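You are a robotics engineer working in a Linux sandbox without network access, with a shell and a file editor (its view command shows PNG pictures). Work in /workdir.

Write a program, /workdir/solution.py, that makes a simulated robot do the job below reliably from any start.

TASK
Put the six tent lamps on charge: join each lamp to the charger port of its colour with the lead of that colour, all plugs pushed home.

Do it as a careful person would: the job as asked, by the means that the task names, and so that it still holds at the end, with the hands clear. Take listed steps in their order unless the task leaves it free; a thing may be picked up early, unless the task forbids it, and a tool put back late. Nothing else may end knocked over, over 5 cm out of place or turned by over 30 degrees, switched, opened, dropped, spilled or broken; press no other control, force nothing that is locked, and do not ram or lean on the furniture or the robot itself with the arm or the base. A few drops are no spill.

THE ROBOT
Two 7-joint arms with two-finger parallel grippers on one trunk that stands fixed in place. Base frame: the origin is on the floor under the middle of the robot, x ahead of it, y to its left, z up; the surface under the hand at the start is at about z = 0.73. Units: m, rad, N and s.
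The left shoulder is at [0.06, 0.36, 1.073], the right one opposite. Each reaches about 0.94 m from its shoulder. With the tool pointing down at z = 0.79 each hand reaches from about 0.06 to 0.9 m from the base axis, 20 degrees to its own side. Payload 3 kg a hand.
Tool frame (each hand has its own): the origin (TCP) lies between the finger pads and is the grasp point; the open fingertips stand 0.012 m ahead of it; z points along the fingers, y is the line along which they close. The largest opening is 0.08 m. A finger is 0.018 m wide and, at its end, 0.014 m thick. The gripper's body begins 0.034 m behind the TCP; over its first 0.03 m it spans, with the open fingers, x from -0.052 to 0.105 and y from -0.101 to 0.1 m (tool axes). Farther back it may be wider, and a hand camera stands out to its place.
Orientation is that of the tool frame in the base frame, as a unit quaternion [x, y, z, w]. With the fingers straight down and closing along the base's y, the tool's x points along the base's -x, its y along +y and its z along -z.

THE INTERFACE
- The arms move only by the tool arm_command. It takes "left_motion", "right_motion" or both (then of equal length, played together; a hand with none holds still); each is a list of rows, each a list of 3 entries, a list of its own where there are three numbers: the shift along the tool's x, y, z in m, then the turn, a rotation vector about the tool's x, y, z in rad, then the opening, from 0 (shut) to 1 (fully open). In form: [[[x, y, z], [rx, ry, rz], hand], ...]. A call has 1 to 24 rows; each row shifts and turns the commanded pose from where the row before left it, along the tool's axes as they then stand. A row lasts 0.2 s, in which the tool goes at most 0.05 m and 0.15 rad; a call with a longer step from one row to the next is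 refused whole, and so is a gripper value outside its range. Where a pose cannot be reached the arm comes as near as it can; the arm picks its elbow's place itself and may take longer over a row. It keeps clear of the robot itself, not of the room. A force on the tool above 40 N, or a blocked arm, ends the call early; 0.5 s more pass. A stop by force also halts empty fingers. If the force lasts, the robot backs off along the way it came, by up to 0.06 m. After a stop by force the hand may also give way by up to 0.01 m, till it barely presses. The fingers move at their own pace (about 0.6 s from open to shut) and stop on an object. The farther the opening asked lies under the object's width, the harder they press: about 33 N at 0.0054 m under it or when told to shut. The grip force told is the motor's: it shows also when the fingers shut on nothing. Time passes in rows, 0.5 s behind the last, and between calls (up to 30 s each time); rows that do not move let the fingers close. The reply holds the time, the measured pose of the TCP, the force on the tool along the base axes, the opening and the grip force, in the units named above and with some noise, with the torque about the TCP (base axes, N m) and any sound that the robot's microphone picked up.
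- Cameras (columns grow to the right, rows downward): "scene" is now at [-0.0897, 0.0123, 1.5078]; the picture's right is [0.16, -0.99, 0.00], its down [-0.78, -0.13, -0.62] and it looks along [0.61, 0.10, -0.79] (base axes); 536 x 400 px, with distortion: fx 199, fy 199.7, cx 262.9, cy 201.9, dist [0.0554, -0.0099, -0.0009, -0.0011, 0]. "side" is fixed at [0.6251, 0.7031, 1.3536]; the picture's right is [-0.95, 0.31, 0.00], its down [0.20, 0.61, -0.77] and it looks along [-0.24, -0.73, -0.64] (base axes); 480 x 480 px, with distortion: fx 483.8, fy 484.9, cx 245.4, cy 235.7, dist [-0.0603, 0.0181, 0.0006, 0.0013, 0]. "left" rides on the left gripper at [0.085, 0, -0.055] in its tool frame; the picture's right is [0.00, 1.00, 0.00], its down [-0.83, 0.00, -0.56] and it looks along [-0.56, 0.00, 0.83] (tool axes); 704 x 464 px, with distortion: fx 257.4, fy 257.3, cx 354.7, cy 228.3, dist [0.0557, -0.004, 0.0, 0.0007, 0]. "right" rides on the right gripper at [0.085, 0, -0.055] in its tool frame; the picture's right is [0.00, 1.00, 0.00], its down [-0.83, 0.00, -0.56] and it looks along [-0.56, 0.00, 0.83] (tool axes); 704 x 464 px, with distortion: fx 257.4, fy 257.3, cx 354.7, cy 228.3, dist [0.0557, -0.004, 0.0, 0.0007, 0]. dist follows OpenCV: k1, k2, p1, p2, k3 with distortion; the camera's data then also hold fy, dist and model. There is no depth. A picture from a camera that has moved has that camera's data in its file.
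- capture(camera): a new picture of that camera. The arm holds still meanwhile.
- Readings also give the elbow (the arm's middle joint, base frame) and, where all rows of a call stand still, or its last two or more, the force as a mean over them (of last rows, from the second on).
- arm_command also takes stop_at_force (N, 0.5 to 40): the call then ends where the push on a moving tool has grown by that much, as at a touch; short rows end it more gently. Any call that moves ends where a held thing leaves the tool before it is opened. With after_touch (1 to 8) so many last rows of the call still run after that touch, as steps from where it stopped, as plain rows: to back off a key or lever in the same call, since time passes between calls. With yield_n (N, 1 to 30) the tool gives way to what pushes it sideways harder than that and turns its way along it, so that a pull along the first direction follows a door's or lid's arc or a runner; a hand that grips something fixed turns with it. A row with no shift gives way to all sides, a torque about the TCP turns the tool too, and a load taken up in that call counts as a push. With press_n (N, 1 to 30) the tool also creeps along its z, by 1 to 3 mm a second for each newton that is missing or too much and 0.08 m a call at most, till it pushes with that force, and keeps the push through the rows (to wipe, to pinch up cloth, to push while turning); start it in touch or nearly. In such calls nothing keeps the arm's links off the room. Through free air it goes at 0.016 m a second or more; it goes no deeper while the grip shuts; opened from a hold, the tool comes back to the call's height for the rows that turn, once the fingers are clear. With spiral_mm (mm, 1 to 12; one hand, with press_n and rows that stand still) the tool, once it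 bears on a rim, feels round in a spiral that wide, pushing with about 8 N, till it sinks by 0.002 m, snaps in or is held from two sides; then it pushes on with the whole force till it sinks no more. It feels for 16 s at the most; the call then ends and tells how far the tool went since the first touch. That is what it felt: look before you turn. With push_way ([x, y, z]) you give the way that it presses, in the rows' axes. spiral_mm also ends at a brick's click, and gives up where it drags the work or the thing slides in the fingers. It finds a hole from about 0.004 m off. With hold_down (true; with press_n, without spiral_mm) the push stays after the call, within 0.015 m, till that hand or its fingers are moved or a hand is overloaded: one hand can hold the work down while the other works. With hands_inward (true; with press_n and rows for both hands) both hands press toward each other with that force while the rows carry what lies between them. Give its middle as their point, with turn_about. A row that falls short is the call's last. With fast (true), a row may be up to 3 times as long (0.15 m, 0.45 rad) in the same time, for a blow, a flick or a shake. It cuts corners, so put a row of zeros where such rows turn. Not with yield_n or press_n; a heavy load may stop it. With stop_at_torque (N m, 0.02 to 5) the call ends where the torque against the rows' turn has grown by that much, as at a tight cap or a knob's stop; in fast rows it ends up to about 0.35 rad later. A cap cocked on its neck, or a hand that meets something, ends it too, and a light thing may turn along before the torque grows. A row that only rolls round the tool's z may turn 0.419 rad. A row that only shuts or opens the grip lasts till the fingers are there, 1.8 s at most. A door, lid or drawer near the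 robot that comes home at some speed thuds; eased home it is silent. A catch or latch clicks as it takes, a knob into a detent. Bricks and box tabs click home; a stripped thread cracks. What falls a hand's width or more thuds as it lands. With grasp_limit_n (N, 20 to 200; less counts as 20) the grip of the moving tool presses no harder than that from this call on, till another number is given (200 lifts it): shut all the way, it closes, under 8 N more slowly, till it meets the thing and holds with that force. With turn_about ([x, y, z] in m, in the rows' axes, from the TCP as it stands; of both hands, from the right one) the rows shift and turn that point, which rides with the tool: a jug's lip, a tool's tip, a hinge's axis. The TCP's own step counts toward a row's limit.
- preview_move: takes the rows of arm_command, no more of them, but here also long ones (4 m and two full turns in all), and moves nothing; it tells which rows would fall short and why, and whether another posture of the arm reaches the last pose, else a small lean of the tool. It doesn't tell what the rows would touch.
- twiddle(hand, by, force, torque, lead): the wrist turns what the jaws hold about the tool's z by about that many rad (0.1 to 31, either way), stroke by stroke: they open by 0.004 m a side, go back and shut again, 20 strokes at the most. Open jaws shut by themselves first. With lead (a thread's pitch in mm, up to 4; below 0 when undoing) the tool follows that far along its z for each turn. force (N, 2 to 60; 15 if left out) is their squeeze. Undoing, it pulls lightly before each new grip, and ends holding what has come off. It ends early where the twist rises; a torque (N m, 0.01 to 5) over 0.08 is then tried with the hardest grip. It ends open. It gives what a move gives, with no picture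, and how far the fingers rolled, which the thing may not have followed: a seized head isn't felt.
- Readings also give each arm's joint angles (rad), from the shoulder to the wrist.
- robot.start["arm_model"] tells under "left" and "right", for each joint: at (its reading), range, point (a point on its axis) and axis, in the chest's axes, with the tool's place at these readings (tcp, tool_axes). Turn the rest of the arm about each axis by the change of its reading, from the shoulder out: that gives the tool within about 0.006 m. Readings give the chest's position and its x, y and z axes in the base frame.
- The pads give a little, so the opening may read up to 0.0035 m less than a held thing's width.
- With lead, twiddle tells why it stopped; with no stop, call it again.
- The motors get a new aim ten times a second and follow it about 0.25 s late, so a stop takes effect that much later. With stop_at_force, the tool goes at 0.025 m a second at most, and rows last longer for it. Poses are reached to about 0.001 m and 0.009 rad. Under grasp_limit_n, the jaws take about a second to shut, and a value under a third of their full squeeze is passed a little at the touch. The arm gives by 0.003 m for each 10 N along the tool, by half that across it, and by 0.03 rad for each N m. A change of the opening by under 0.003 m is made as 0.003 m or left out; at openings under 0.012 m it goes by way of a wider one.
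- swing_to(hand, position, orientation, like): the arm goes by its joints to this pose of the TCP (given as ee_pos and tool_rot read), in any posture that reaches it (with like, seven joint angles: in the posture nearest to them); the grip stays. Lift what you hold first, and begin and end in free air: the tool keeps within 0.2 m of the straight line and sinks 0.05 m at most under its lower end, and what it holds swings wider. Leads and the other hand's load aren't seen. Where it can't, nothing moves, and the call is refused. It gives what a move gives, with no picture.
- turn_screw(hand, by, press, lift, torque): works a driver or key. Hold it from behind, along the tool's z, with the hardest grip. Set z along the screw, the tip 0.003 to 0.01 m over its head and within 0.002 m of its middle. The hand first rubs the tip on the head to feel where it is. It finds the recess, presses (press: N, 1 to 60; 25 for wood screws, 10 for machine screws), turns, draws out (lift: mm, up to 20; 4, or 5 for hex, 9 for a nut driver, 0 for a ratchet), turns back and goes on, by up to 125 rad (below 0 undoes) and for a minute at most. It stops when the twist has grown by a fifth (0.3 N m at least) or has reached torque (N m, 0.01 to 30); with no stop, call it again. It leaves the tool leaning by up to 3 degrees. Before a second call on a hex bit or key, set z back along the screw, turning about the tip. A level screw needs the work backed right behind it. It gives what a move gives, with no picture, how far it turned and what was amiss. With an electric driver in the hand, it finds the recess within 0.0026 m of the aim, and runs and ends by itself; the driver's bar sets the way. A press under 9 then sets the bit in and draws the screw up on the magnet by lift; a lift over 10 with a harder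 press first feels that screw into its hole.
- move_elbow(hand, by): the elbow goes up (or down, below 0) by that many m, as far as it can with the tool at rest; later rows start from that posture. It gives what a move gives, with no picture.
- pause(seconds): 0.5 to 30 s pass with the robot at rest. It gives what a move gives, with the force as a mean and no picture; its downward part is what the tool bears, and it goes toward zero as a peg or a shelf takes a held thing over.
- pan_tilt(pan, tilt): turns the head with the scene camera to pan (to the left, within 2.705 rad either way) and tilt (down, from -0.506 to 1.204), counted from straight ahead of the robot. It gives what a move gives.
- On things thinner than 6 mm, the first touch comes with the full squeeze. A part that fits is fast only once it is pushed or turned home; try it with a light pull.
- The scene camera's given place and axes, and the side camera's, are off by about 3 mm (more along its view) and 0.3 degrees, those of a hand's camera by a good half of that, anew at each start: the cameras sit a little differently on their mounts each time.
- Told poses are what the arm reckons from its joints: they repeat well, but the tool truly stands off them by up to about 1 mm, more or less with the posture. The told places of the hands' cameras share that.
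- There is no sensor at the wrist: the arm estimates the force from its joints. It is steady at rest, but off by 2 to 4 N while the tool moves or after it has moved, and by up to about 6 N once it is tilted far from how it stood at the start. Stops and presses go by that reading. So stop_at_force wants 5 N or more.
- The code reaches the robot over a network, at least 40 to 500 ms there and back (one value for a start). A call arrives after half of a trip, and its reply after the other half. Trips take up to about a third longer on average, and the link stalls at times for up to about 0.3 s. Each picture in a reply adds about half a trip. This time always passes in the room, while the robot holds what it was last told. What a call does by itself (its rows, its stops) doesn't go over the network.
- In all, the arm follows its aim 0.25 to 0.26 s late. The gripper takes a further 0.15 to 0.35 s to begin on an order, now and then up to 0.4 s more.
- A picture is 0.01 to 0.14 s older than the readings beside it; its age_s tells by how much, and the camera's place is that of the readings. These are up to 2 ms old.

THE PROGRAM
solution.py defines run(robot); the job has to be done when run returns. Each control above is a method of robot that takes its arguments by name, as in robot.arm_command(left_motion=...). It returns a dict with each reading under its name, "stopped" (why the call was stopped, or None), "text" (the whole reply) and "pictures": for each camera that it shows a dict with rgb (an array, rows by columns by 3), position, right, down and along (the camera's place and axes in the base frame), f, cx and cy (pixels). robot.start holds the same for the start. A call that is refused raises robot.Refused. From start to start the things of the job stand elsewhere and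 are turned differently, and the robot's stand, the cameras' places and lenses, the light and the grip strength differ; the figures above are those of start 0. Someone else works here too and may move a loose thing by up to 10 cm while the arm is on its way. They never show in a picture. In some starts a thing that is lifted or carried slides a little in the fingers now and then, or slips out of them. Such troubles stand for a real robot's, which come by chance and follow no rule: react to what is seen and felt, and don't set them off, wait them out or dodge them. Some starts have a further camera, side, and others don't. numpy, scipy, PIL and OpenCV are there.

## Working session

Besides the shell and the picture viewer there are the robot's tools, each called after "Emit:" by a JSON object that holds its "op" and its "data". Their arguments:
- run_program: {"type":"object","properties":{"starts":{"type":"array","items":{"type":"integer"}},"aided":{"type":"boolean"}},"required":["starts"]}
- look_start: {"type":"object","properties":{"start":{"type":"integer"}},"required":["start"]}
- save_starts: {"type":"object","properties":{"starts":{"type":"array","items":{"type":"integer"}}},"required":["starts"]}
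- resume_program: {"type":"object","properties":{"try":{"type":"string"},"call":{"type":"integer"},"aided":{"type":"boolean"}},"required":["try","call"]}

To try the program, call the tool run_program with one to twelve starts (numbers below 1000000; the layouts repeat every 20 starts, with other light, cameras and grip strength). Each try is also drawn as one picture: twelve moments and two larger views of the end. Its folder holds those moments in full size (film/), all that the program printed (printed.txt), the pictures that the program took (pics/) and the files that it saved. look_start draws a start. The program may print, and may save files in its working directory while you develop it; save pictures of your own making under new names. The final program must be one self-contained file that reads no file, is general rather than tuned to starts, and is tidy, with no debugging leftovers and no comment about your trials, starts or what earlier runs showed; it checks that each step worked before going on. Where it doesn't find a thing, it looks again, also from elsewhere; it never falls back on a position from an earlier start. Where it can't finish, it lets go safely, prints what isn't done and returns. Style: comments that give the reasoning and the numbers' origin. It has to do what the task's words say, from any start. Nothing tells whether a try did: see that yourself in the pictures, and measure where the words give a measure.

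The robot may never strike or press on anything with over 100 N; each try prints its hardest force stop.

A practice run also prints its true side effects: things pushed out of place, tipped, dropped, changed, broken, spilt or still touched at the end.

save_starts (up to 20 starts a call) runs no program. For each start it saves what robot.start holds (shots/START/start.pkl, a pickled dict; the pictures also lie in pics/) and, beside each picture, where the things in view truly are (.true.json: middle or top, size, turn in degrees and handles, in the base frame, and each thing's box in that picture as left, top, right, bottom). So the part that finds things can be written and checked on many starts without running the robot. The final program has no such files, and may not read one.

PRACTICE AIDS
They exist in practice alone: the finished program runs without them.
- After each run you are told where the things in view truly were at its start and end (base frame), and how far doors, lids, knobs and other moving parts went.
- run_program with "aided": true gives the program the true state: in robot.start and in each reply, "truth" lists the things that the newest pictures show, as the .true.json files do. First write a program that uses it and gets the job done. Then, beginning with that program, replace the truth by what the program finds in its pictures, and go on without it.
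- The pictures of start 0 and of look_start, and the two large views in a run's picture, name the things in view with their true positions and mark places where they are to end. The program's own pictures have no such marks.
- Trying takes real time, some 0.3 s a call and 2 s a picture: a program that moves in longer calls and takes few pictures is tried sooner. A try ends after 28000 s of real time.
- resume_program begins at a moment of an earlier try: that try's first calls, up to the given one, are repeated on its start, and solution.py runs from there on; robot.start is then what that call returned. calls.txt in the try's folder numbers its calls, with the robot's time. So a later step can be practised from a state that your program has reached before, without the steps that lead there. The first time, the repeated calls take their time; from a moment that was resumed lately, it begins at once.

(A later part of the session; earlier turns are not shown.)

Emit:
{"op": "run_program", "data": {"starts": [312,313,314,315,316,317,318,319,322,330,336,356]}}

```text
start 312: the program ran to its end; ended at 922 s after 505 calls; force stops 0; side effects: lamp lead yellow a on the floor; lamp lead yellow b on the floor; picture: runs/042_start312/film.png
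truly, at the start (base frame, m): red lead middle [0.497, -0.262, 0.733]; red plug middle [0.473, -0.13, 0.736], turned 122.0 degrees; red plug middle [0.507, -0.128, 0.736], turned 59.0 degrees; yellow lead middle [0.32, 0.203, 0.732]; yellow plug middle [0.341, 0.071, 0.736], turned 174.0 degrees; yellow plug middle [0.373, 0.08, 0.736], turned -176.0 degrees; green lead middle [0.353, -0.258, 0.733]; green plug middle [0.353, -0.123, 0.736], turned 74.0 degrees; green plug middle [0.387, -0.128, 0.736], turned 22.0 degrees; blue lead middle [0.509, 0.195, 0.733]; blue plug middle [0.487, 0.063, 0.736], turned 102.0 degrees; blue plug middle [0.521, 0.062, 0.736], turned 68.0 degrees; orange lead middle [0.416, -0.178, 0.733]; orange plug middle [0.384, -0.048, 0.736], turned -172.0 degrees; orange plug middle [0.417, -0.058, 0.736], turned -7.0 degrees; white lead middle [0.433, 0.17, 0.733]
truly, at the end (base frame, m): red lead middle [0.608, 0.202, 0.85]; red plug middle [0.58, 0.054, 0.814], turned 0.0 degrees; red plug middle [0.58, 0.312, 0.838], turned -180.0 degrees; yellow lead middle [0.362, 0.004, 0.008]; yellow plug middle [0.493, -0.08, 0.009], turned -19.0 degrees; yellow plug middle [0.399, 0.002, 0.006], turned 138.0 degrees; green lead middle [0.643, 0.142, 0.811]; green plug middle [0.58, 0.168, 0.838], turned 180.0 degrees; green plug middle [0.58, 0.09, 0.814], turned 0.0 degrees; blue lead middle [0.614, -0.114, 0.829]; blue plug middle [0.581, 0.018, 0.814], turned 179.0 degrees; blue plug middle [0.58, -0.168, 0.838], turned 0.0 degrees; orange lead middle [0.6, -0.172, 0.804]; orange plug middle [0.581, -0.239, 0.838], turned -180.0 degrees; orange plug middle [0.58, -0.09, 0.814], turned 0.0 degrees; white lead middle [0.614, -0.205, 0.822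]
orange lead: the lamp was not felt
orange lead: something is under the fingers
orange lead: something is under the fingers
orange lead: something is under the fingers
Not done: no plug in the yellow port.
Not done: no plug in the yellow lamp.

start 313: the program ran to its end; ended at 886 s after 452 calls; force stops 0; side effects: none; picture: runs/042_start313/film.png
truly, at the start (base frame, m): red lead middle [0.534, -0.111, 0.733]; red plug middle [0.528, 0.023, 0.736], turned 114.0 degrees; red plug middle [0.562, 0.02, 0.736], turned 51.0 degrees; yellow lead middle [0.475, 0.315, 0.735]; yellow plug middle [0.396, 0.207, 0.736], turned 144.0 degrees; yellow plug middle [0.426, 0.19, 0.737], turned -120.0 degrees; green lead middle [0.394, -0.035, 0.733]; green plug middle [0.391, 0.1, 0.736], turned 75.0 degrees; green plug middle [0.425, 0.096, 0.736], turned 103.0 degrees; blue lead middle [0.541, 0.29, 0.733]; blue plug middle [0.53, 0.157, 0.736], turned -47.0 degrees; blue plug middle [0.564, 0.157, 0.736], turned 90.0 degrees; orange lead middle [0.476, -0.099, 0.733]; orange plug middle [0.45, 0.033, 0.736], turned 101.0 degrees; orange plug middle [0.484, 0.035, 0.736], turned 139.0 degrees; white lead middle [0.479, 0.292, 0.734]
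truly, at the end (base frame, m): red lead middle [0.673, 0.297, 0.844]; red plug middle [0.63, 0.154, 0.814], turned 1.0 degrees; red plug middle [0.63, 0.412, 0.838], turned -179.0 degrees; yellow lead middle [0.675, 0.224, 0.835]; yellow plug middle [0.631, 0.082, 0.814], turned -180.0 degrees; yellow plug middle [0.63, 0.34, 0.838], turned 0.0 degrees; green lead middle [0.69, 0.235, 0.815]; green plug middle [0.63, 0.19, 0.814], turned 1.0 degrees; green plug middle [0.63, 0.268, 0.838], turned 180.0 degrees; blue lead middle [0.684, 0.003, 0.834]; blue plug middle [0.63, 0.118, 0.814], turned -180.0 degrees; blue plug middle [0.631, -0.068, 0.838], turned 0.0 degrees; orange lead middle [0.694, -0.063, 0.808]; orange plug middle [0.63, 0.01, 0.814], turned 0.0 degrees; orange plug middle [0.631, -0.14, 0.838], turned 180.0 degrees; white lead middle [0.677, -0.079, 0.834]
white lead: the port was not felt
All six lamps are on charge.

start 314: the program ran to its end; ended at 1011 s after 456 calls; force stops 0; side effects: none; picture: runs/042_start314/film.png
truly, at the start (base frame, m): red lead middle [0.557, -0.07, 0.733]; red plug middle [0.531, 0.061, 0.736], turned 122.0 degrees; red plug middle [0.565, 0.063, 0.736], turned 60.0 degrees; yellow lead middle [0.37, 0.271, 0.732]; yellow plug middle [0.379, 0.137, 0.736], turned 145.0 degrees; yellow plug middle [0.412, 0.144, 0.736], turned 173.0 degrees; green lead middle [0.396, -0.072, 0.733]; green plug middle [0.378, 0.061, 0.736], turned 82.0 degrees; green plug middle [0.412, 0.061, 0.736], turned 110.0 degrees; blue lead middle [0.548, 0.357, 0.733]; blue plug middle [0.531, 0.223, 0.736], turned 106.0 degrees; blue plug middle [0.565, 0.223, 0.736], turned 71.0 degrees; orange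 lead middle [0.473, -0.075, 0.733]; orange plug middle [0.458, 0.059, 0.736], turned 96.0 degrees; orange plug middle [0.492, 0.058, 0.736], turned 134.0 degrees; white lead middle [0.507, 0.284, 0.733]
truly, at the end (base frame, m): red lead middle [0.654, 0.313, 0.859]; red plug middle [0.63, 0.154, 0.814], turned 0.0 degrees; red plug middle [0.629, 0.412, 0.838], turned -180.0 degrees; yellow lead middle [0.69, 0.213, 0.848]; yellow plug middle [0.63, 0.34, 0.838], turned 0.0 degrees; yellow plug middle [0.63, 0.082, 0.814], turned -179.0 degrees; green lead middle [0.683, 0.22, 0.81]; green plug middle [0.63, 0.19, 0.814], turned 0.0 degrees; green plug middle [0.63, 0.268, 0.838], turned 180.0 degrees; blue lead middle [0.693, 0.044, 0.829]; blue plug middle [0.63, 0.118, 0.814], turned -180.0 degrees; blue plug middle [0.63, -0.068, 0.838], turned 0.0 degrees; orange lead middle [0.699, -0.064, 0.815]; orange plug middle [0.63, 0.01, 0.814], turned 0.0 degrees; orange plug middle [0.63, -0.14, 0.838], turned 180.0 degrees; white lead middle [0.669, -0.101, 0.836]
All six lamps are on charge.

start 315: the program ran to its end; ended at 951 s after 495 calls; force stops 0; side effects: none; picture: runs/042_start315/film.png
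truly, at the start (base frame, m): red lead middle [0.517, -0.168, 0.733]; red plug middle [0.485, -0.043, 0.736], turned 158.0 degrees; red plug middle [0.517, -0.032, 0.736], turned 84.0 degrees; yellow lead middle [0.331, 0.209, 0.733]; yellow plug middle [0.342, 0.075, 0.736], turned 119.0 degrees; yellow plug middle [0.375, 0.083, 0.736], turned 150.0 degrees; green lead middle [0.372, -0.305, 0.733]; green plug middle [0.363, -0.171, 0.736], turned 78.0 degrees; green plug middle [0.397, -0.173, 0.736], turned 106.0 degrees; blue lead middle [0.488, 0.181, 0.733]; blue plug middle [0.478, 0.047, 0.736], turned 108.0 degrees; blue plug middle [0.512, 0.049, 0.736], turned 74.0 degrees; orange lead middle [0.447, -0.153, 0.733]; orange plug middle [0.397, -0.028, 0.736], turned 112.0 degrees; orange plug middle [0.429, -0.02, 0.736], turned 150.0 degrees; white lead middle [0.417, 0.181, 0.733]
truly, at the end (base frame, m): red lead middle [0.55, 0.218, 0.831]; red plug middle [0.58, 0.054, 0.814], turned 0.0 degrees; red plug middle [0.58, 0.312, 0.838], turned -179.0 degrees; yellow lead middle [0.621, 0.128, 0.837]; yellow plug middle [0.58, -0.018, 0.814], turned -180.0 degrees; yellow plug middle [0.579, 0.24, 0.838], turned 0.0 degrees; green lead middle [0.639, 0.141, 0.812]; green plug middle [0.58, 0.168, 0.838], turned -179.0 degrees; green plug middle [0.58, 0.09, 0.814], turned 0.0 degrees; blue lead middle [0.617, -0.105, 0.829]; blue plug middle [0.58, 0.018, 0.814], turned -180.0 degrees; blue plug middle [0.58, -0.168, 0.838], turned 0.0 degrees; orange lead middle [0.62, -0.184, 0.806]; orange plug middle [0.58, -0.09, 0.814], turned -1.0 degrees; orange plug middle [0.58, -0.24, 0.838], turned 180.0 degrees; white lead middle [0.587, -0.201,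 0.831]
orange lead: something is under the fingers
orange lead: something is under the fingers
white lead: the plug is not where it was
white lead: something is under the fingers
white lead: something is under the fingers
All six lamps are on charge.

start 316: the program ran to its end; ended at 794 s after 425 calls; force stops 0; side effects: none; picture: runs/042_start316/film.png
truly, at the start (base frame, m): red lead middle [0.605, -0.196, 0.733]; red plug middle [0.591, -0.065, 0.736], turned 119.0 degrees; red plug middle [0.625, -0.061, 0.736], turned 78.0 degrees; yellow lead middle [0.473, 0.09, 0.733]; yellow plug middle [0.429, -0.037, 0.736], turned 79.0 degrees; yellow plug middle [0.462, -0.044, 0.736], turned 126.0 degrees; green lead middle [0.485, -0.24, 0.733]; green plug middle [0.432, -0.116, 0.736], turned 96.0 degrees; green plug middle [0.465, -0.107, 0.736], turned 125.0 degrees; blue lead middle [0.592, 0.165, 0.733]; blue plug middle [0.586, 0.031, 0.736], turned 109.0 degrees; blue plug middle [0.62, 0.033, 0.736], turned 75.0 degrees; orange lead middle [0.539, -0.318, 0.734]; orange plug middle [0.514, -0.205, 0.736], turned -61.0 degrees; orange plug middle [0.543, -0.188, 0.736], turned 65.0 degrees; white lead middle [0.538, 0.136, 0.733]
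truly, at the end (base frame, m): red lead middle [0.706, 0.159, 0.853]; red plug middle [0.688, -0.005, 0.814], turned -1.0 degrees; red plug middle [0.68, 0.262, 0.838], turned -180.0 degrees; yellow lead middle [0.746, 0.047, 0.835]; yellow plug middle [0.688, -0.077, 0.814], turned -179.0 degrees; yellow plug middle [0.68, 0.19, 0.838], turned -1.0 degrees; green lead middle [0.744, 0.091, 0.817]; green plug middle [0.689, 0.031, 0.814], turned 0.0 degrees; green plug middle [0.68, 0.118, 0.838], turned 179.0 degrees; blue lead middle [0.736, -0.153, 0.85]; blue plug middle [0.688, -0.041, 0.814], turned -180.0 degrees; blue plug middle [0.68, -0.218, 0.838], turned 0.0 degrees; orange lead middle [0.762, -0.215, 0.841]; orange plug middle [0.687, -0.149, 0.814], turned 0.0 degrees; orange plug middle [0.679, -0.29, 0.838], turned -90.0 degrees; white lead middle [0.733, -0.23, 0.824]
All six lamps are on charge.

start 317: the program ran to its end; ended at 854 s after 452 calls; force stops 0; side effects: none; picture: runs/042_start317/film.png
truly, at the start (base frame, m): red lead middle [0.527, -0.004, 0.734]; red plug middle [0.533, 0.132, 0.736], turned -101.0 degrees; red plug middle [0.564, 0.121, 0.736], turned -171.0 degrees; yellow lead middle [0.427, 0.364, 0.733]; yellow plug middle [0.396, 0.234, 0.736], turned -63.0 degrees; yellow plug middle [0.429, 0.23, 0.736], turned 88.0 degrees; green lead middle [0.437, -0.096, 0.733]; green plug middle [0.384, 0.028, 0.736], turned 98.0 degrees; green plug middle [0.416, 0.037, 0.736], turned 125.0 degrees; blue lead middle [0.567, 0.343, 0.733]; blue plug middle [0.536, 0.218, 0.736], turned 37.0 degrees; blue plug middle [0.568, 0.207, 0.736], turned 78.0 degrees; orange lead middle [0.504, -0.002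, 0.733]; orange plug middle [0.445, 0.122, 0.736], turned 58.0 degrees; orange plug middle [0.474, 0.123, 0.736], turned 109.0 degrees; white lead middle [0.481, 0.342, 0.733]
truly, at the end (base frame, m): red lead middle [0.662, 0.361, 0.835]; red plug middle [0.631, 0.204, 0.814], turned -1.0 degrees; red plug middle [0.63, 0.462, 0.838], turned -179.0 degrees; yellow lead middle [0.685, 0.252, 0.819]; yellow plug middle [0.63, 0.132, 0.814], turned -180.0 degrees; yellow plug middle [0.63, 0.39, 0.838], turned 0.0 degrees; green lead middle [0.696, 0.271, 0.814]; green plug middle [0.63, 0.24, 0.814], turned 0.0 degrees; green plug middle [0.63, 0.318, 0.838], turned -180.0 degrees; blue lead middle [0.648, 0.038, 0.824]; blue plug middle [0.63, 0.168, 0.814], turned 180.0 degrees; blue plug middle [0.63, -0.018, 0.838], turned 1.0 degrees; orange lead middle [0.694, -0.011, 0.823]; orange plug middle [0.63, 0.06, 0.814], turned -1.0 degrees; orange plug middle [0.631, -0.089, 0.838], turned -89.0 degrees; white lead middle [0.636, -0.071, 0.832]
orange lead: the plug is not where it was
orange lead: the plug is not where it was
All six lamps are on charge.

start 318: the program ran to its end; ended at 860 s after 407 calls; force stops 0; side effects: none; picture: runs/042_start318/film.png
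truly, at the start (base frame, m): red lead middle [0.539, -0.136, 0.733]; red plug middle [0.534, 0.0, 0.736], turned 138.0 degrees; red plug middle [0.565, -0.008, 0.736], turned -160.0 degrees; yellow lead middle [0.39, 0.35, 0.733]; yellow plug middle [0.408, 0.217, 0.736], turned 106.0 degrees; yellow plug middle [0.44, 0.226, 0.736], turned 152.0 degrees; green lead middle [0.479, -0.15, 0.734]; green plug middle [0.402, -0.041, 0.737], turned -64.0 degrees; green plug middle [0.432, -0.025, 0.736], turned -45.0 degrees; blue lead middle [0.526, 0.277, 0.733]; blue plug middle [0.532, 0.142, 0.736], turned 114.0 degrees; blue plug middle [0.565, 0.148, 0.736], turned 80.0 degrees; orange lead middle [0.461, -0.052, 0.733]; orange plug middle [0.468, 0.082, 0.736], turned -18.0 degrees; orange plug middle [0.501, 0.076, 0.736], turned -5.0 degrees; white lead middle [0.47, 0.283, 0.733]
truly, at the end (base frame, m): red lead middle [0.681, 0.292, 0.853]; red plug middle [0.63, 0.411, 0.838], turned -179.0 degrees; red plug middle [0.63, 0.154, 0.814], turned 0.0 degrees; yellow lead middle [0.692, 0.208, 0.823]; yellow plug middle [0.63, 0.082, 0.814], turned -179.0 degrees; yellow plug middle [0.631, 0.34, 0.838], turned 1.0 degrees; green lead middle [0.699, 0.221, 0.826]; green plug middle [0.63, 0.19, 0.814], turned 0.0 degrees; green plug middle [0.63, 0.268, 0.838], turned 180.0 degrees; blue lead middle [0.686, 0.007, 0.854]; blue plug middle [0.63, 0.118, 0.814], turned 180.0 degrees; blue plug middle [0.63, -0.068, 0.838], turned 0.0 degrees; orange lead middle [0.694, -0.046, 0.822]; orange plug middle [0.631, 0.01, 0.814], turned -179.0 degrees; orange plug middle [0.63, -0.14, 0.838], turned 0.0 degrees; white lead middle [0.666, -0.104, 0.817]
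white lead: the plug is not where it was
All six lamps are on charge.

start 319: the program ran to its end; ended at 813 s after 440 calls; force stops 0; side effects: none; picture: runs/042_start319/film.png
truly, at the start (base frame, m): red lead middle [0.561, -0.09, 0.733]; red plug middle [0.543, 0.043, 0.736], turned -115.0 degrees; red plug middle [0.577, 0.044, 0.736], turned 91.0 degrees; yellow lead middle [0.454, 0.302, 0.733]; yellow plug middle [0.397, 0.187, 0.736], turned 163.0 degrees; yellow plug middle [0.427, 0.166, 0.736], turned 159.0 degrees; green lead middle [0.479, -0.178, 0.734]; green plug middle [0.396, -0.072, 0.736], turned -56.0 degrees; green plug middle [0.424, -0.057, 0.737], turned -61.0 degrees; blue lead middle [0.528, 0.29, 0.733]; blue plug middle [0.528, 0.156, 0.736], turned 6.0 degrees; blue plug middle [0.563, 0.16, 0.736], turned 42.0 degrees; orange lead middle [0.451, -0.083, 0.733]; orange plug middle [0.463, 0.049, 0.736], turned -114.0 degrees; orange plug middle [0.496, 0.044, 0.736], turned 77.0 degrees; white lead middle [0.487, 0.294, 0.736]
truly, at the end (base frame, m): red lead middle [0.663, 0.299, 0.845]; red plug middle [0.63, 0.154, 0.814], turned 1.0 degrees; red plug middle [0.631, 0.412, 0.838], turned -180.0 degrees; yellow lead middle [0.688, 0.214, 0.828]; yellow plug middle [0.63, 0.082, 0.814], turned -180.0 degrees; yellow plug middle [0.63, 0.34, 0.838], turned -1.0 degrees; green lead middle [0.69, 0.232, 0.815]; green plug middle [0.63, 0.19, 0.814], turned 0.0 degrees; green plug middle [0.631, 0.268, 0.838], turned 180.0 degrees; blue lead middle [0.681, 0.002, 0.851]; blue plug middle [0.63, 0.118, 0.814], turned 179.0 degrees; blue plug middle [0.629, -0.067, 0.838], turned -1.0 degrees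; orange lead middle [0.696, -0.064, 0.813]; orange plug middle [0.63, 0.01, 0.814], turned 0.0 degrees; orange plug middle [0.629, -0.139, 0.838], turned -180.0 degrees; white lead middle [0.692, -0.079, 0.821]
yellow lead: the port was not felt
All six lamps are on charge.

start 322: the program ran to its end; ended at 739 s after 420 calls; force stops 0; side effects: none; picture: runs/042_start322/film.png
truly, at the start (base frame, m): red lead middle [0.708, -0.139, 0.733]; red plug middle [0.681, -0.008, 0.736], turned 123.0 degrees; red plug middle [0.715, -0.005, 0.736], turned 60.0 degrees; yellow lead middle [0.57, 0.23, 0.733]; yellow plug middle [0.55, 0.098, 0.736], turned -124.0 degrees; yellow plug middle [0.584, 0.097, 0.736], turned 91.0 degrees; green lead middle [0.578, -0.18, 0.734]; green plug middle [0.532, -0.053, 0.736], turned 101.0 degrees; green plug middle [0.564, -0.048, 0.736], turned 76.0 degrees; blue lead middle [0.696, 0.242, 0.733]; blue plug middle [0.679, 0.109, 0.736], turned -93.0 degrees; blue plug middle [0.713, 0.109, 0.736], turned -80.0 degrees; orange lead middle [0.558, -0.198, 0.733]; orange plug middle [0.622, -0.081, 0.737], turned -119.0 degrees; orange plug middle [0.65, -0.1, 0.736], turned 27.0 degrees; white lead middle [0.586, 0.292, 0.734]
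truly, at the end (base frame, m): red lead middle [0.83, 0.221, 0.83]; red plug middle [0.775, 0.096, 0.814], turned 0.0 degrees; red plug middle [0.78, 0.362, 0.838], turned -180.0 degrees; yellow lead middle [0.836, 0.15, 0.827]; yellow plug middle [0.776, 0.024, 0.814], turned 180.0 degrees; yellow plug middle [0.78, 0.29, 0.838], turned 1.0 degrees; green lead middle [0.852, 0.167, 0.822]; green plug middle [0.78, 0.218, 0.838], turned -179.0 degrees; green plug middle [0.774, 0.132, 0.814], turned 0.0 degrees; blue lead middle [0.833, -0.048, 0.849]; blue plug middle [0.776, 0.06, 0.814], turned -180.0 degrees; blue plug middle [0.779, -0.118, 0.838], turned 1.0 degrees; orange lead middle [0.848, -0.106, 0.833]; orange plug middle [0.778, -0.048, 0.814], turned 0.0 degrees; orange plug middle [0.78, -0.191, 0.838], turned 179.0 degrees; white lead middle [0.783, -0.173, 0.831]
All six lamps are on charge.

start 330: the program ran to its end; ended at 728 s after 404 calls; force stops 0; side effects: none; picture: runs/042_start330/film.png
truly, at the start (base frame, m): red lead middle [0.496, -0.142, 0.733]; red plug middle [0.479, -0.009, 0.736], turned -111.0 degrees; red plug middle [0.513, -0.009, 0.736], turned -64.0 degrees; yellow lead middle [0.3, 0.304, 0.732]; yellow plug middle [0.336, 0.176, 0.736], turned 103.0 degrees; yellow plug middle [0.366, 0.188, 0.736], turned -76.0 degrees; green lead middle [0.354, -0.161, 0.733]; green plug middle [0.333, -0.028, 0.736], turned 83.0 degrees; green plug middle [0.367, -0.027, 0.736], turned 111.0 degrees; blue lead middle [0.496, 0.242, 0.733]; blue plug middle [0.479, 0.109, 0.736], turned -93.0 degrees; blue plug middle [0.513, 0.109, 0.736], turned -80.0 degrees; orange lead middle [0.435, -0.099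, 0.733]; orange plug middle [0.414, 0.034, 0.736], turned 99.0 degrees; orange plug middle [0.448, 0.035, 0.736], turned 137.0 degrees; white lead middle [0.348, 0.226, 0.734]
truly, at the end (base frame, m): red lead middle [0.62, 0.246, 0.839]; red plug middle [0.578, 0.112, 0.814], turned 0.0 degrees; red plug middle [0.58, 0.362, 0.838], turned -179.0 degrees; yellow lead middle [0.638, 0.157, 0.833]; yellow plug middle [0.574, 0.04, 0.814], turned 0.0 degrees; yellow plug middle [0.58, 0.29, 0.838], turned 179.0 degrees; green lead middle [0.629, 0.175, 0.81]; green plug middle [0.581, 0.148, 0.814], turned -1.0 degrees; green plug middle [0.58, 0.218, 0.838], turned 180.0 degrees; blue lead middle [0.64, -0.015, 0.846]; blue plug middle [0.577, 0.076, 0.814], turned -180.0 degrees; blue plug middle [0.58, -0.118, 0.838], turned 1.0 degrees; orange lead middle [0.644, -0.107, 0.815]; orange plug middle [0.569, -0.032, 0.814], turned 0.0 degrees; orange plug middle [0.58, -0.189, 0.838], turned -179.0 degrees; white lead middle [0.622, -0.139, 0.827]
All six lamps are on charge.

start 336: the program ran to its end; ended at 778 s after 424 calls; force stops 0; side effects: none; picture: runs/042_start336/film.png
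truly, at the start (base frame, m): red lead middle [0.605, -0.196, 0.733]; red plug middle [0.591, -0.065, 0.736], turned 119.0 degrees; red plug middle [0.625, -0.062, 0.736], turned 78.0 degrees; yellow lead middle [0.473, 0.09, 0.733]; yellow plug middle [0.429, -0.037, 0.736], turned 79.0 degrees; yellow plug middle [0.462, -0.044, 0.736], turned 126.0 degrees; green lead middle [0.485, -0.24, 0.733]; green plug middle [0.432, -0.116, 0.736], turned 96.0 degrees; green plug middle [0.465, -0.107, 0.736], turned 125.0 degrees; blue lead middle [0.592, 0.165, 0.733]; blue plug middle [0.586, 0.03, 0.736], turned 109.0 degrees; blue plug middle [0.62, 0.033, 0.736], turned 75.0 degrees; orange lead middle [0.539, -0.318, 0.734]; orange plug middle [0.514, -0.205, 0.736], turned -61.0 degrees; orange plug middle [0.543, -0.188, 0.736], turned 65.0 degrees; white lead middle [0.538, 0.135, 0.733]
truly, at the end (base frame, m): red lead middle [0.667, 0.158, 0.841]; red plug middle [0.688, -0.005, 0.814], turned -1.0 degrees; red plug middle [0.68, 0.262, 0.838], turned 180.0 degrees; yellow lead middle [0.754, 0.054, 0.848]; yellow plug middle [0.688, -0.077, 0.814], turned 180.0 degrees; yellow plug middle [0.68, 0.19, 0.838], turned 0.0 degrees; green lead middle [0.743, 0.09, 0.817]; green plug middle [0.689, 0.031, 0.814], turned 1.0 degrees; green plug middle [0.68, 0.118, 0.838], turned 179.0 degrees; blue lead middle [0.739, -0.149, 0.85]; blue plug middle [0.688, -0.041, 0.814], turned 179.0 degrees; blue plug middle [0.679, -0.217, 0.838], turned 0.0 degrees; orange lead middle [0.762, -0.213, 0.843]; orange plug middle [0.687, -0.149, 0.814], turned 0.0 degrees; orange plug middle [0.679, -0.291, 0.838], turned -90.0 degrees; white lead middle [0.685, -0.276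, 0.83]
All six lamps are on charge.

start 356: the program ran to its end; ended at 874 s after 446 calls; force stops 0; side effects: none; picture: runs/042_start356/film.png
truly, at the start (base frame, m): red lead middle [0.605, -0.196, 0.733]; red plug middle [0.591, -0.065, 0.736], turned 119.0 degrees; red plug middle [0.625, -0.061, 0.736], turned 78.0 degrees; yellow lead middle [0.473, 0.09, 0.733]; yellow plug middle [0.429, -0.037, 0.736], turned 79.0 degrees; yellow plug middle [0.462, -0.044, 0.736], turned 126.0 degrees; green lead middle [0.485, -0.24, 0.733]; green plug middle [0.432, -0.116, 0.736], turned 96.0 degrees; green plug middle [0.465, -0.107, 0.736], turned 125.0 degrees; blue lead middle [0.592, 0.165, 0.733]; blue plug middle [0.586, 0.031, 0.736], turned 109.0 degrees; blue plug middle [0.62, 0.033, 0.736], turned 75.0 degrees; orange lead middle [0.539, -0.318, 0.734]; orange plug middle [0.514, -0.205, 0.736], turned -61.0 degrees; orange plug middle [0.543, -0.188, 0.736], turned 65.0 degrees; white lead middle [0.538, 0.136, 0.733]
truly, at the end (base frame, m): red lead middle [0.706, 0.16, 0.854]; red plug middle [0.688, -0.005, 0.814], turned -1.0 degrees; red plug middle [0.679, 0.262, 0.838], turned -179.0 degrees; yellow lead middle [0.747, 0.05, 0.834]; yellow plug middle [0.688, -0.077, 0.814], turned 179.0 degrees; yellow plug middle [0.679, 0.19, 0.838], turned 0.0 degrees; green lead middle [0.744, 0.093, 0.817]; green plug middle [0.689, 0.031, 0.814], turned 2.0 degrees; green plug middle [0.68, 0.118, 0.838], turned -179.0 degrees; blue lead middle [0.739, -0.148, 0.85]; blue plug middle [0.688, -0.041, 0.814], turned 179.0 degrees; blue plug middle [0.679, -0.217, 0.838], turned -1.0 degrees; orange lead middle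 [0.764, -0.214, 0.844]; orange plug middle [0.687, -0.149, 0.814], turned 0.0 degrees; orange plug middle [0.68, -0.29, 0.838], turned 180.0 degrees; white lead middle [0.731, -0.228, 0.821]
All six lamps are on charge.
```

View /workdir/runs/042_start312/film.png

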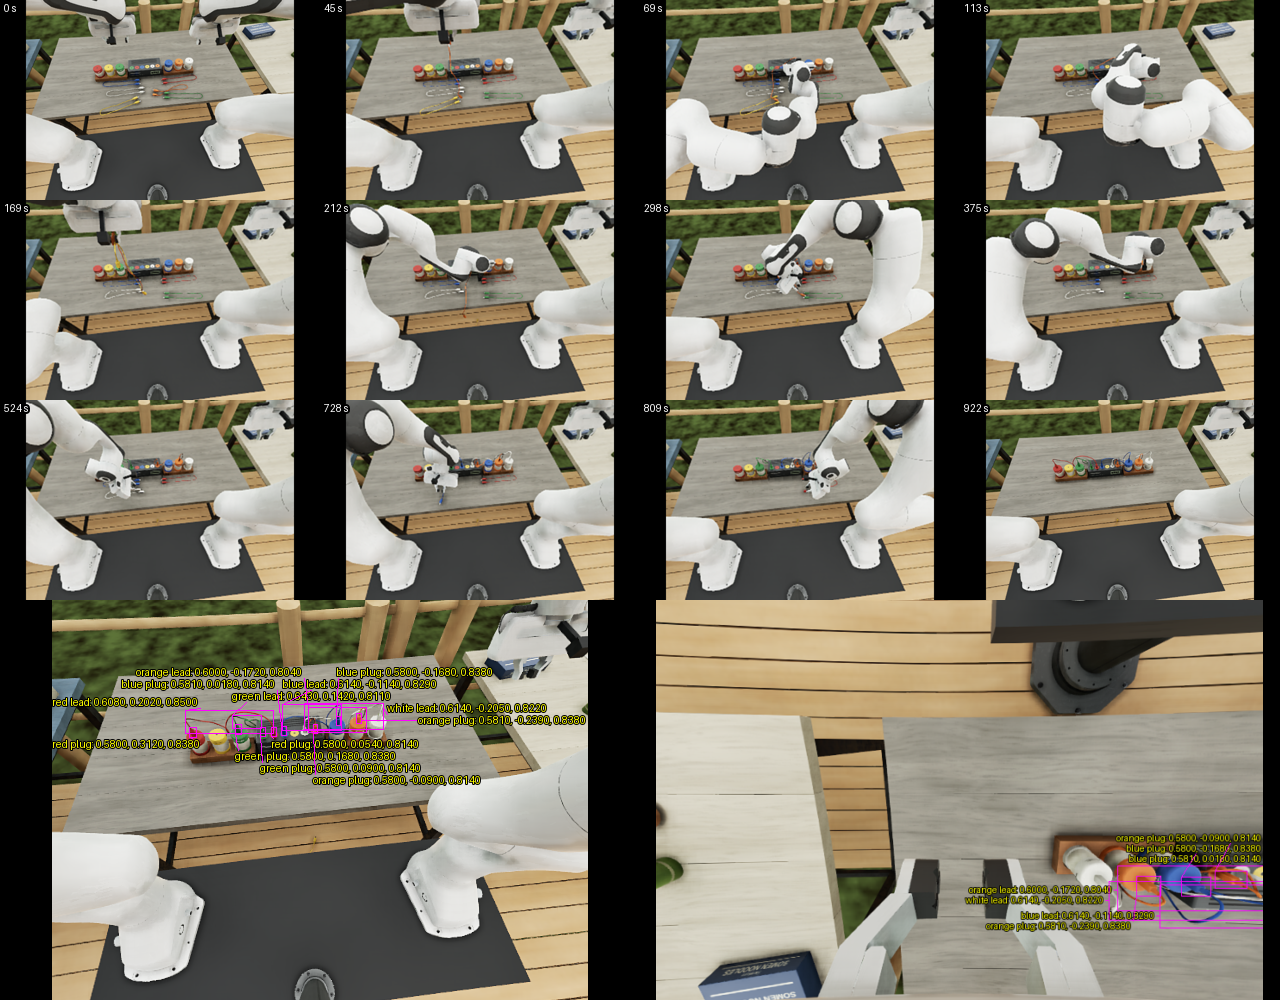

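```bash
cd /workdir; ls runs/042_start312 runs/042_start312/pics | head -150; head -60 runs/042_start312/calls.txt | cut -c1-220; cat dev/pm.py
```

```text
runs/042_start312:
calls.txt
film
film.png
pics
printed.txt
solution.py

runs/042_start312/pics:
000_left.json
000_left.png
000_right.json
000_right.png
000_scene.json
000_scene.png
000_side.json
000_side.png
002_left.json
002_left.png
003_right.json
003_right.png
006_left.json
006_left.png
007_right.json
007_right.png
009_left.json
009_left.png
010_right.json
010_right.png
013_left.json
013_left.png
014_right.json
014_right.png
017_left.json
017_left.png
021_left.json
021_left.png
036_left.json
036_left.png
054_left.json
054_left.png
055_right.json
055_right.png
058_right.json
058_right.png
063_right.json
063_right.png
071_right.json
071_right.png
086_left.json
086_left.png
087_right.json
087_right.png
089_left.json
089_left.png
090_right.json
090_right.png
112_left.json
112_left.png
152_left.json
152_left.png
153_right.json
153_right.png
172_left.json
172_left.png
189_left.json
189_left.png
190_right.json
190_right.png
193_right.json
193_right.png
200_left.json
200_left.png
201_right.json
201_right.png
203_left.json
203_left.png
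204_right.json
204_right.png
207_right.json
207_right.png
214_left.json
214_left.png
215_right.json
215_right.png
217_left.json
217_left.png
218_right.json
218_right.png
221_left.json
221_left.png
228_left.json
228_left.png
229_right.json
229_right.png
231_left.json
231_left.png
232_right.json
232_right.png
235_left.json
235_left.png
238_left.json
238_left.png
244_left.json
244_left.png
264_left.json
264_left.png
265_right.json
265_right.png
267_right.json
267_right.png
271_right.json
271_right.png
283_right.json
283_right.png
300_left.json
300_left.png
301_right.json
301_right.png
303_left.json
303_left.png
306_left.json
306_left.png
312_left.json
312_left.png
329_left.json
329_left.png
330_right.json
330_right.png
333_left.json
333_left.png
337_left.json
337_left.png
349_left.json
349_left.png
364_left.json
364_left.png
365_right.json
365_right.png
368_right.json
368_right.png
371_right.json
371_right.png
377_right.json
377_right.png
393_left.json
393_left.png
394_right.json
394_right.png
396_left.json
1 1.8 s arm_command
2 2.0 s capture
3 2.2 s capture
4 5.1 s arm_command
5 5.2 s capture
6 5.5 s capture
7 8.3 s arm_command
8 8.5 s capture
9 8.7 s capture
10 10.5 s arm_command
11 10.7 s capture
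12 10.9 s capture
13 25.5 s arm_command
14 25.6 s capture
15 27.7 s arm_command
16 30.5 s arm_command
17 30.7 s capture
18 32.6 s arm_command
19 33.9 s arm_command
20 39.3 s arm_command
21 40.8 s arm_command
22 45.5 s arm_command
23 48.1 s arm_command
24 50.8 s arm_command
25 53.6 s move_elbow
26 55.8 s arm_command
27 56.9 s arm_command
28 57.0 s capture
29 58.4 s arm_command
30 60.8 s arm_command
31 63.1 s arm_command
32 64.0 s arm_command
33 64.8 s arm_command
34 65.7 s arm_command
35 66.5 s arm_command
36 67.4 s arm_command
37 68.7 s arm_command
38 69.9 s arm_command
39 71.5 s arm_command
40 75.4 s swing_to
41 77.2 s swing_to
42 78.7 s arm_command
43 78.8 s capture
44 79.0 s capture
45 83.8 s arm_command
46 84.0 s capture
47 85.7 s arm_command
48 88.5 s arm_command
49 93.7 s arm_command
50 93.9 s capture
51 95.5 s arm_command
52 98.6 s arm_command
53 101.2 s move_elbow
54 106.1 s arm_command
55 107.2 s arm_command
56 107.3 s capture
57 109.1 s arm_command
58 110.1 s arm_command
59 113.0 s arm_command
60 114.3 s arm_command
"""pm.py TRY cols x0,y0,x1,y1 scale names...: montage of a try's pictures."""
import sys,glob,cv2,numpy as np
d,cols,box,sc=sys.argv[1],int(sys.argv[2]),[int(v) for v in sys.argv[3].split(',')],float(sys.argv[4])
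t=[]
for n in sys.argv[5:]:
    f=glob.glob(f'/workdir/runs/{d}/pics/{int(n):03d}_*.png')[0]
    im=cv2.resize(cv2.imread(f)[box[1]:box[3],box[0]:box[2]],None,fx=sc,fy=sc,interpolation=cv2.INTER_CUBIC)
    cv2.putText(im,f.split('/')[-1][:5],(5,20),0,0.7,(0,255,255),2); t.append(im)
while len(t)%cols: t.append(0*t[0])
cv2.imwrite('/workdir/dev/a.png',np.vstack([np.hstack(t[i:i+cols]) for i in range(0,len(t),cols)]))
```

```bash
cd /workdir; sed -n 60,150p runs/042_start312/calls.txt | tr '\n' ';'; ls runs/042_start312/film; python3 dev/pm.py 042_start312 2 0,0,704,464 1 13 14 54 55 89 90 112 152; cp dev/a.png dev/a1.png
```

```text
60 114.3 s arm_command;61 118.5 s arm_command;62 120.0 s arm_command;63 121.9 s arm_command;64 124.0 s arm_command;65 126.2 s swing_to;66 128.5 s swing_to;67 130.8 s arm_command;68 130.9 s capture;69 131.2 s capture;70 133.5 s arm_command;71 133.6 s capture;72 133.9 s capture;73 138.6 s arm_command;74 141.2 s move_elbow;75 143.4 s arm_command;76 144.6 s arm_command;77 150.3 s arm_command;78 152.0 s arm_command;79 153.2 s arm_command;80 158.7 s arm_command;81 160.0 s arm_command;82 164.6 s arm_command;83 169.3 s arm_command;84 172.0 s arm_command;85 174.7 s arm_command;86 176.4 s move_elbow;87 178.6 s arm_command;88 179.8 s arm_command;89 180.0 s capture;90 181.4 s arm_command;91 183.6 s arm_command;92 185.9 s arm_command;93 187.9 s arm_command;94 190.2 s arm_command;95 192.7 s arm_command;96 195.1 s arm_command;97 196.0 s arm_command;98 196.8 s arm_command;99 197.7 s arm_command;100 198.5 s arm_command;101 199.4 s arm_command;102 200.6 s arm_command;103 201.5 s arm_command;104 202.8 s arm_command;105 203.6 s arm_command;106 204.5 s arm_command;107 205.3 s arm_command;108 206.2 s arm_command;109 207.0 s arm_command;110 207.9 s arm_command;111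 209.0 s arm_command;112 209.8 s arm_command;113 211.1 s arm_command;114 211.9 s arm_command;115 212.8 s arm_command;116 213.6 s arm_command;117 214.5 s arm_command;118 215.4 s arm_command;119 216.6 s arm_command;120 217.7 s arm_command;121 219.3 s arm_command;122 223.7 s swing_to;123 226.1 s swing_to;124 228.1 s arm_command;125 228.3 s capture;126 228.5 s capture;127 232.6 s arm_command;128 235.2 s move_elbow;129 237.3 s arm_command;130 238.6 s arm_command;131 239.9 s arm_command;132 241.5 s arm_command;133 242.8 s arm_command;134 247.4 s arm_command;135 252.1 s arm_command;136 257.6 s arm_command;137 263.1 s arm_command;138 264.1 s arm_command;139 266.0 s arm_command;140 267.8 s arm_command;141 268.9 s arm_command;142 269.0 s capture;143 270.4 s arm_command;144 272.7 s arm_command;145 275.0 s arm_command;146 275.8 s arm_command;147 276.7 s arm_command;148 277.6 s arm_command;149 278.4 s arm_command;150 279.3 s arm_command;00_0s.png
01_45s.png
02_69s.png
03_113s.png
04_169s.png
05_212s.png
06_298s.png
07_375s.png
08_524s.png
09_728s.png
10_809s.png
11_922s.png
```

View /workdir/dev/a1.png

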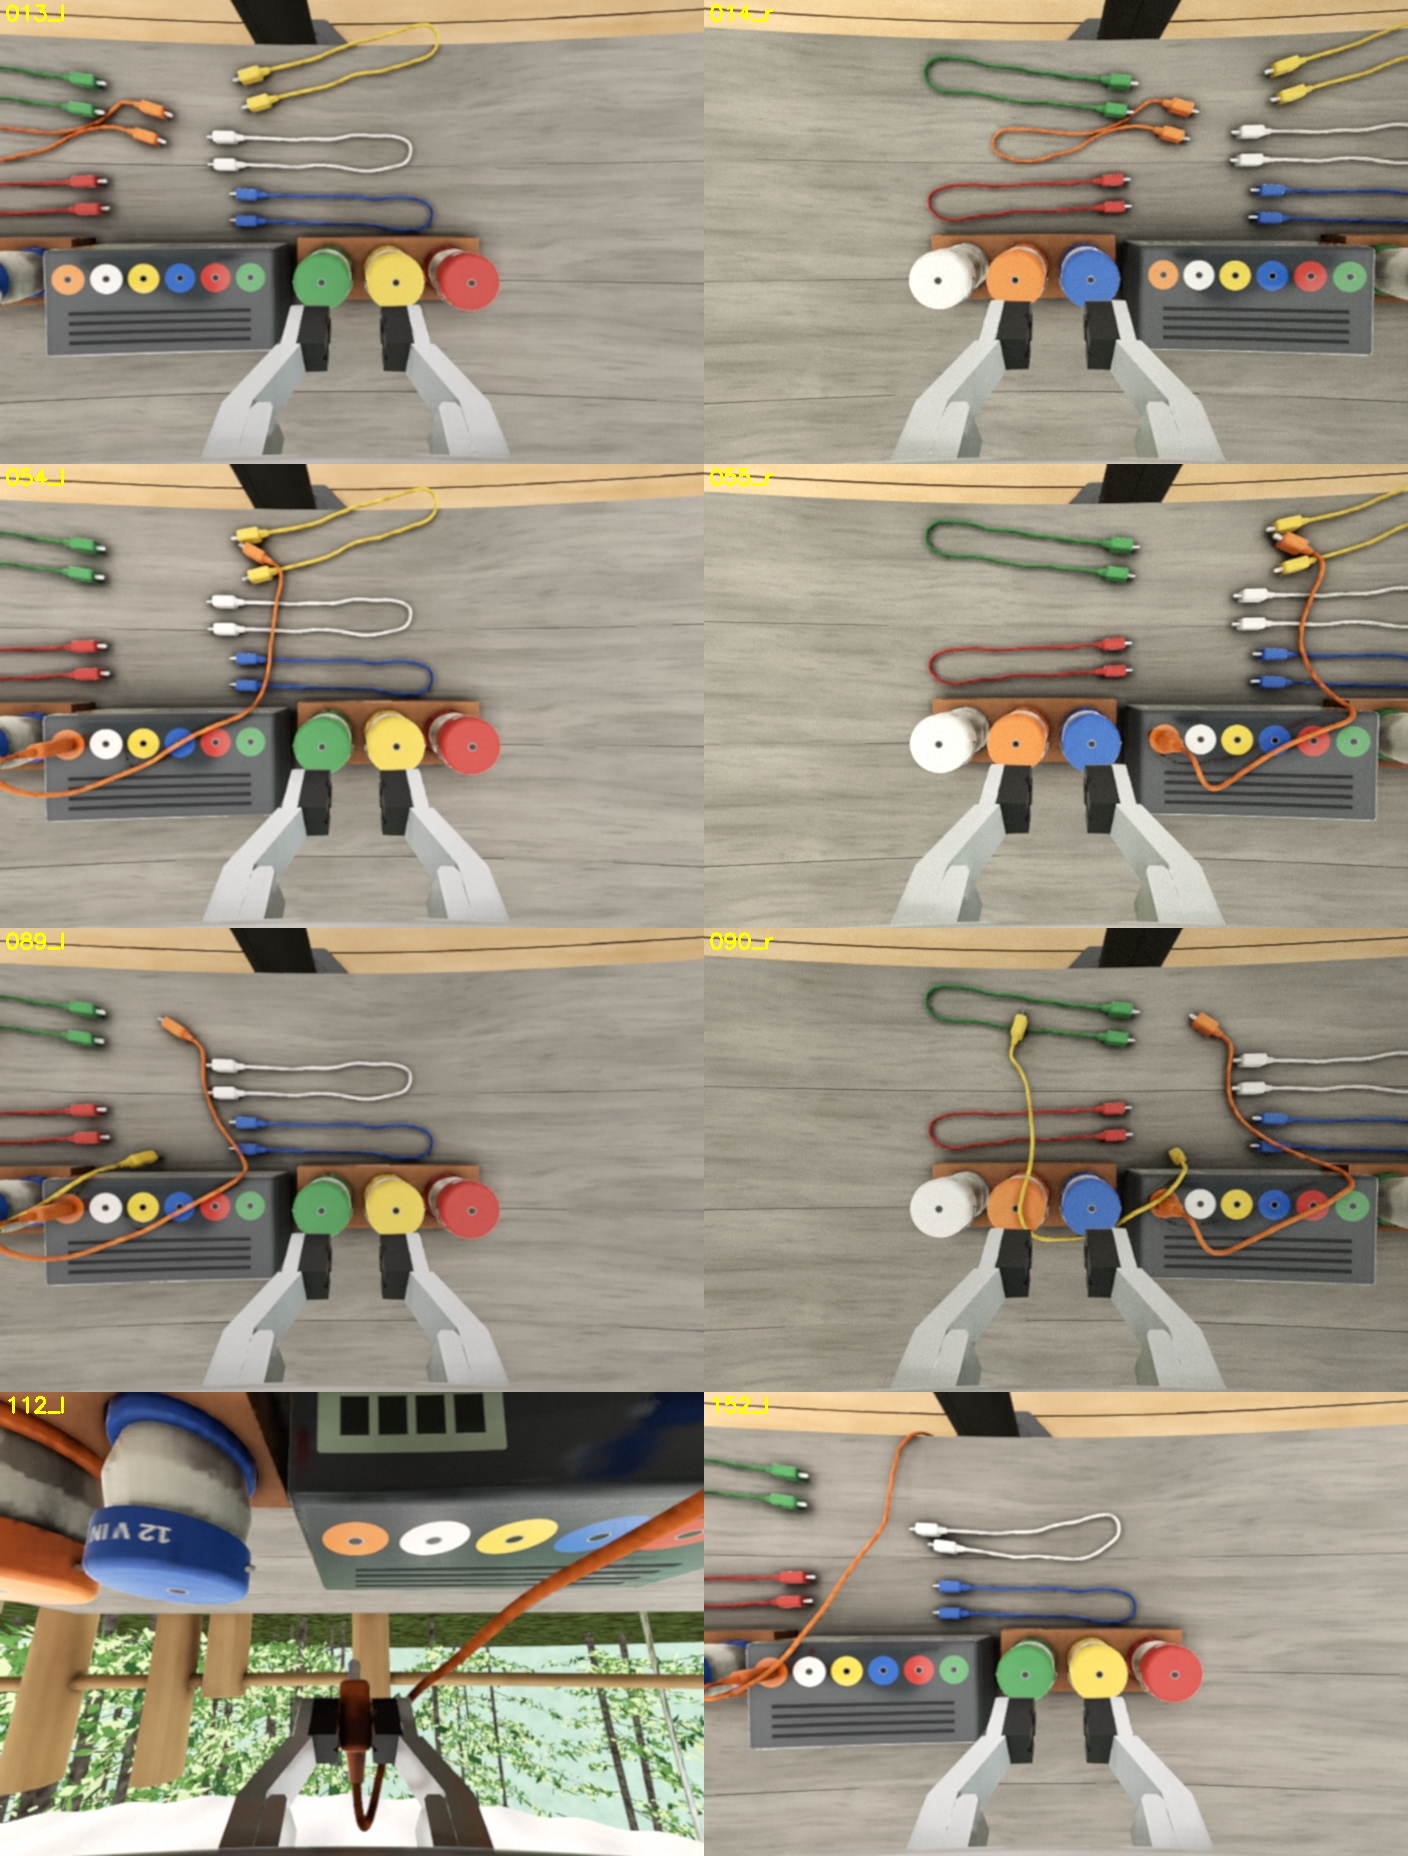

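```bash
cd /workdir; python3 dev/pm.py 042_start312 2 0,0,704,464 1 58 63 71 87; cat runs/042_start312/printed.txt; ls runs/042_start312/film
```

```text
orange lead: the lamp was not felt
orange lead: something is under the fingers
orange lead: something is under the fingers
orange lead: something is under the fingers
Not done: no plug in the yellow port.
Not done: no plug in the yellow lamp.
00_0s.png
01_45s.png
02_69s.png
03_113s.png
04_169s.png
05_212s.png
06_298s.png
07_375s.png
08_524s.png
09_728s.png
10_809s.png
11_922s.png
```

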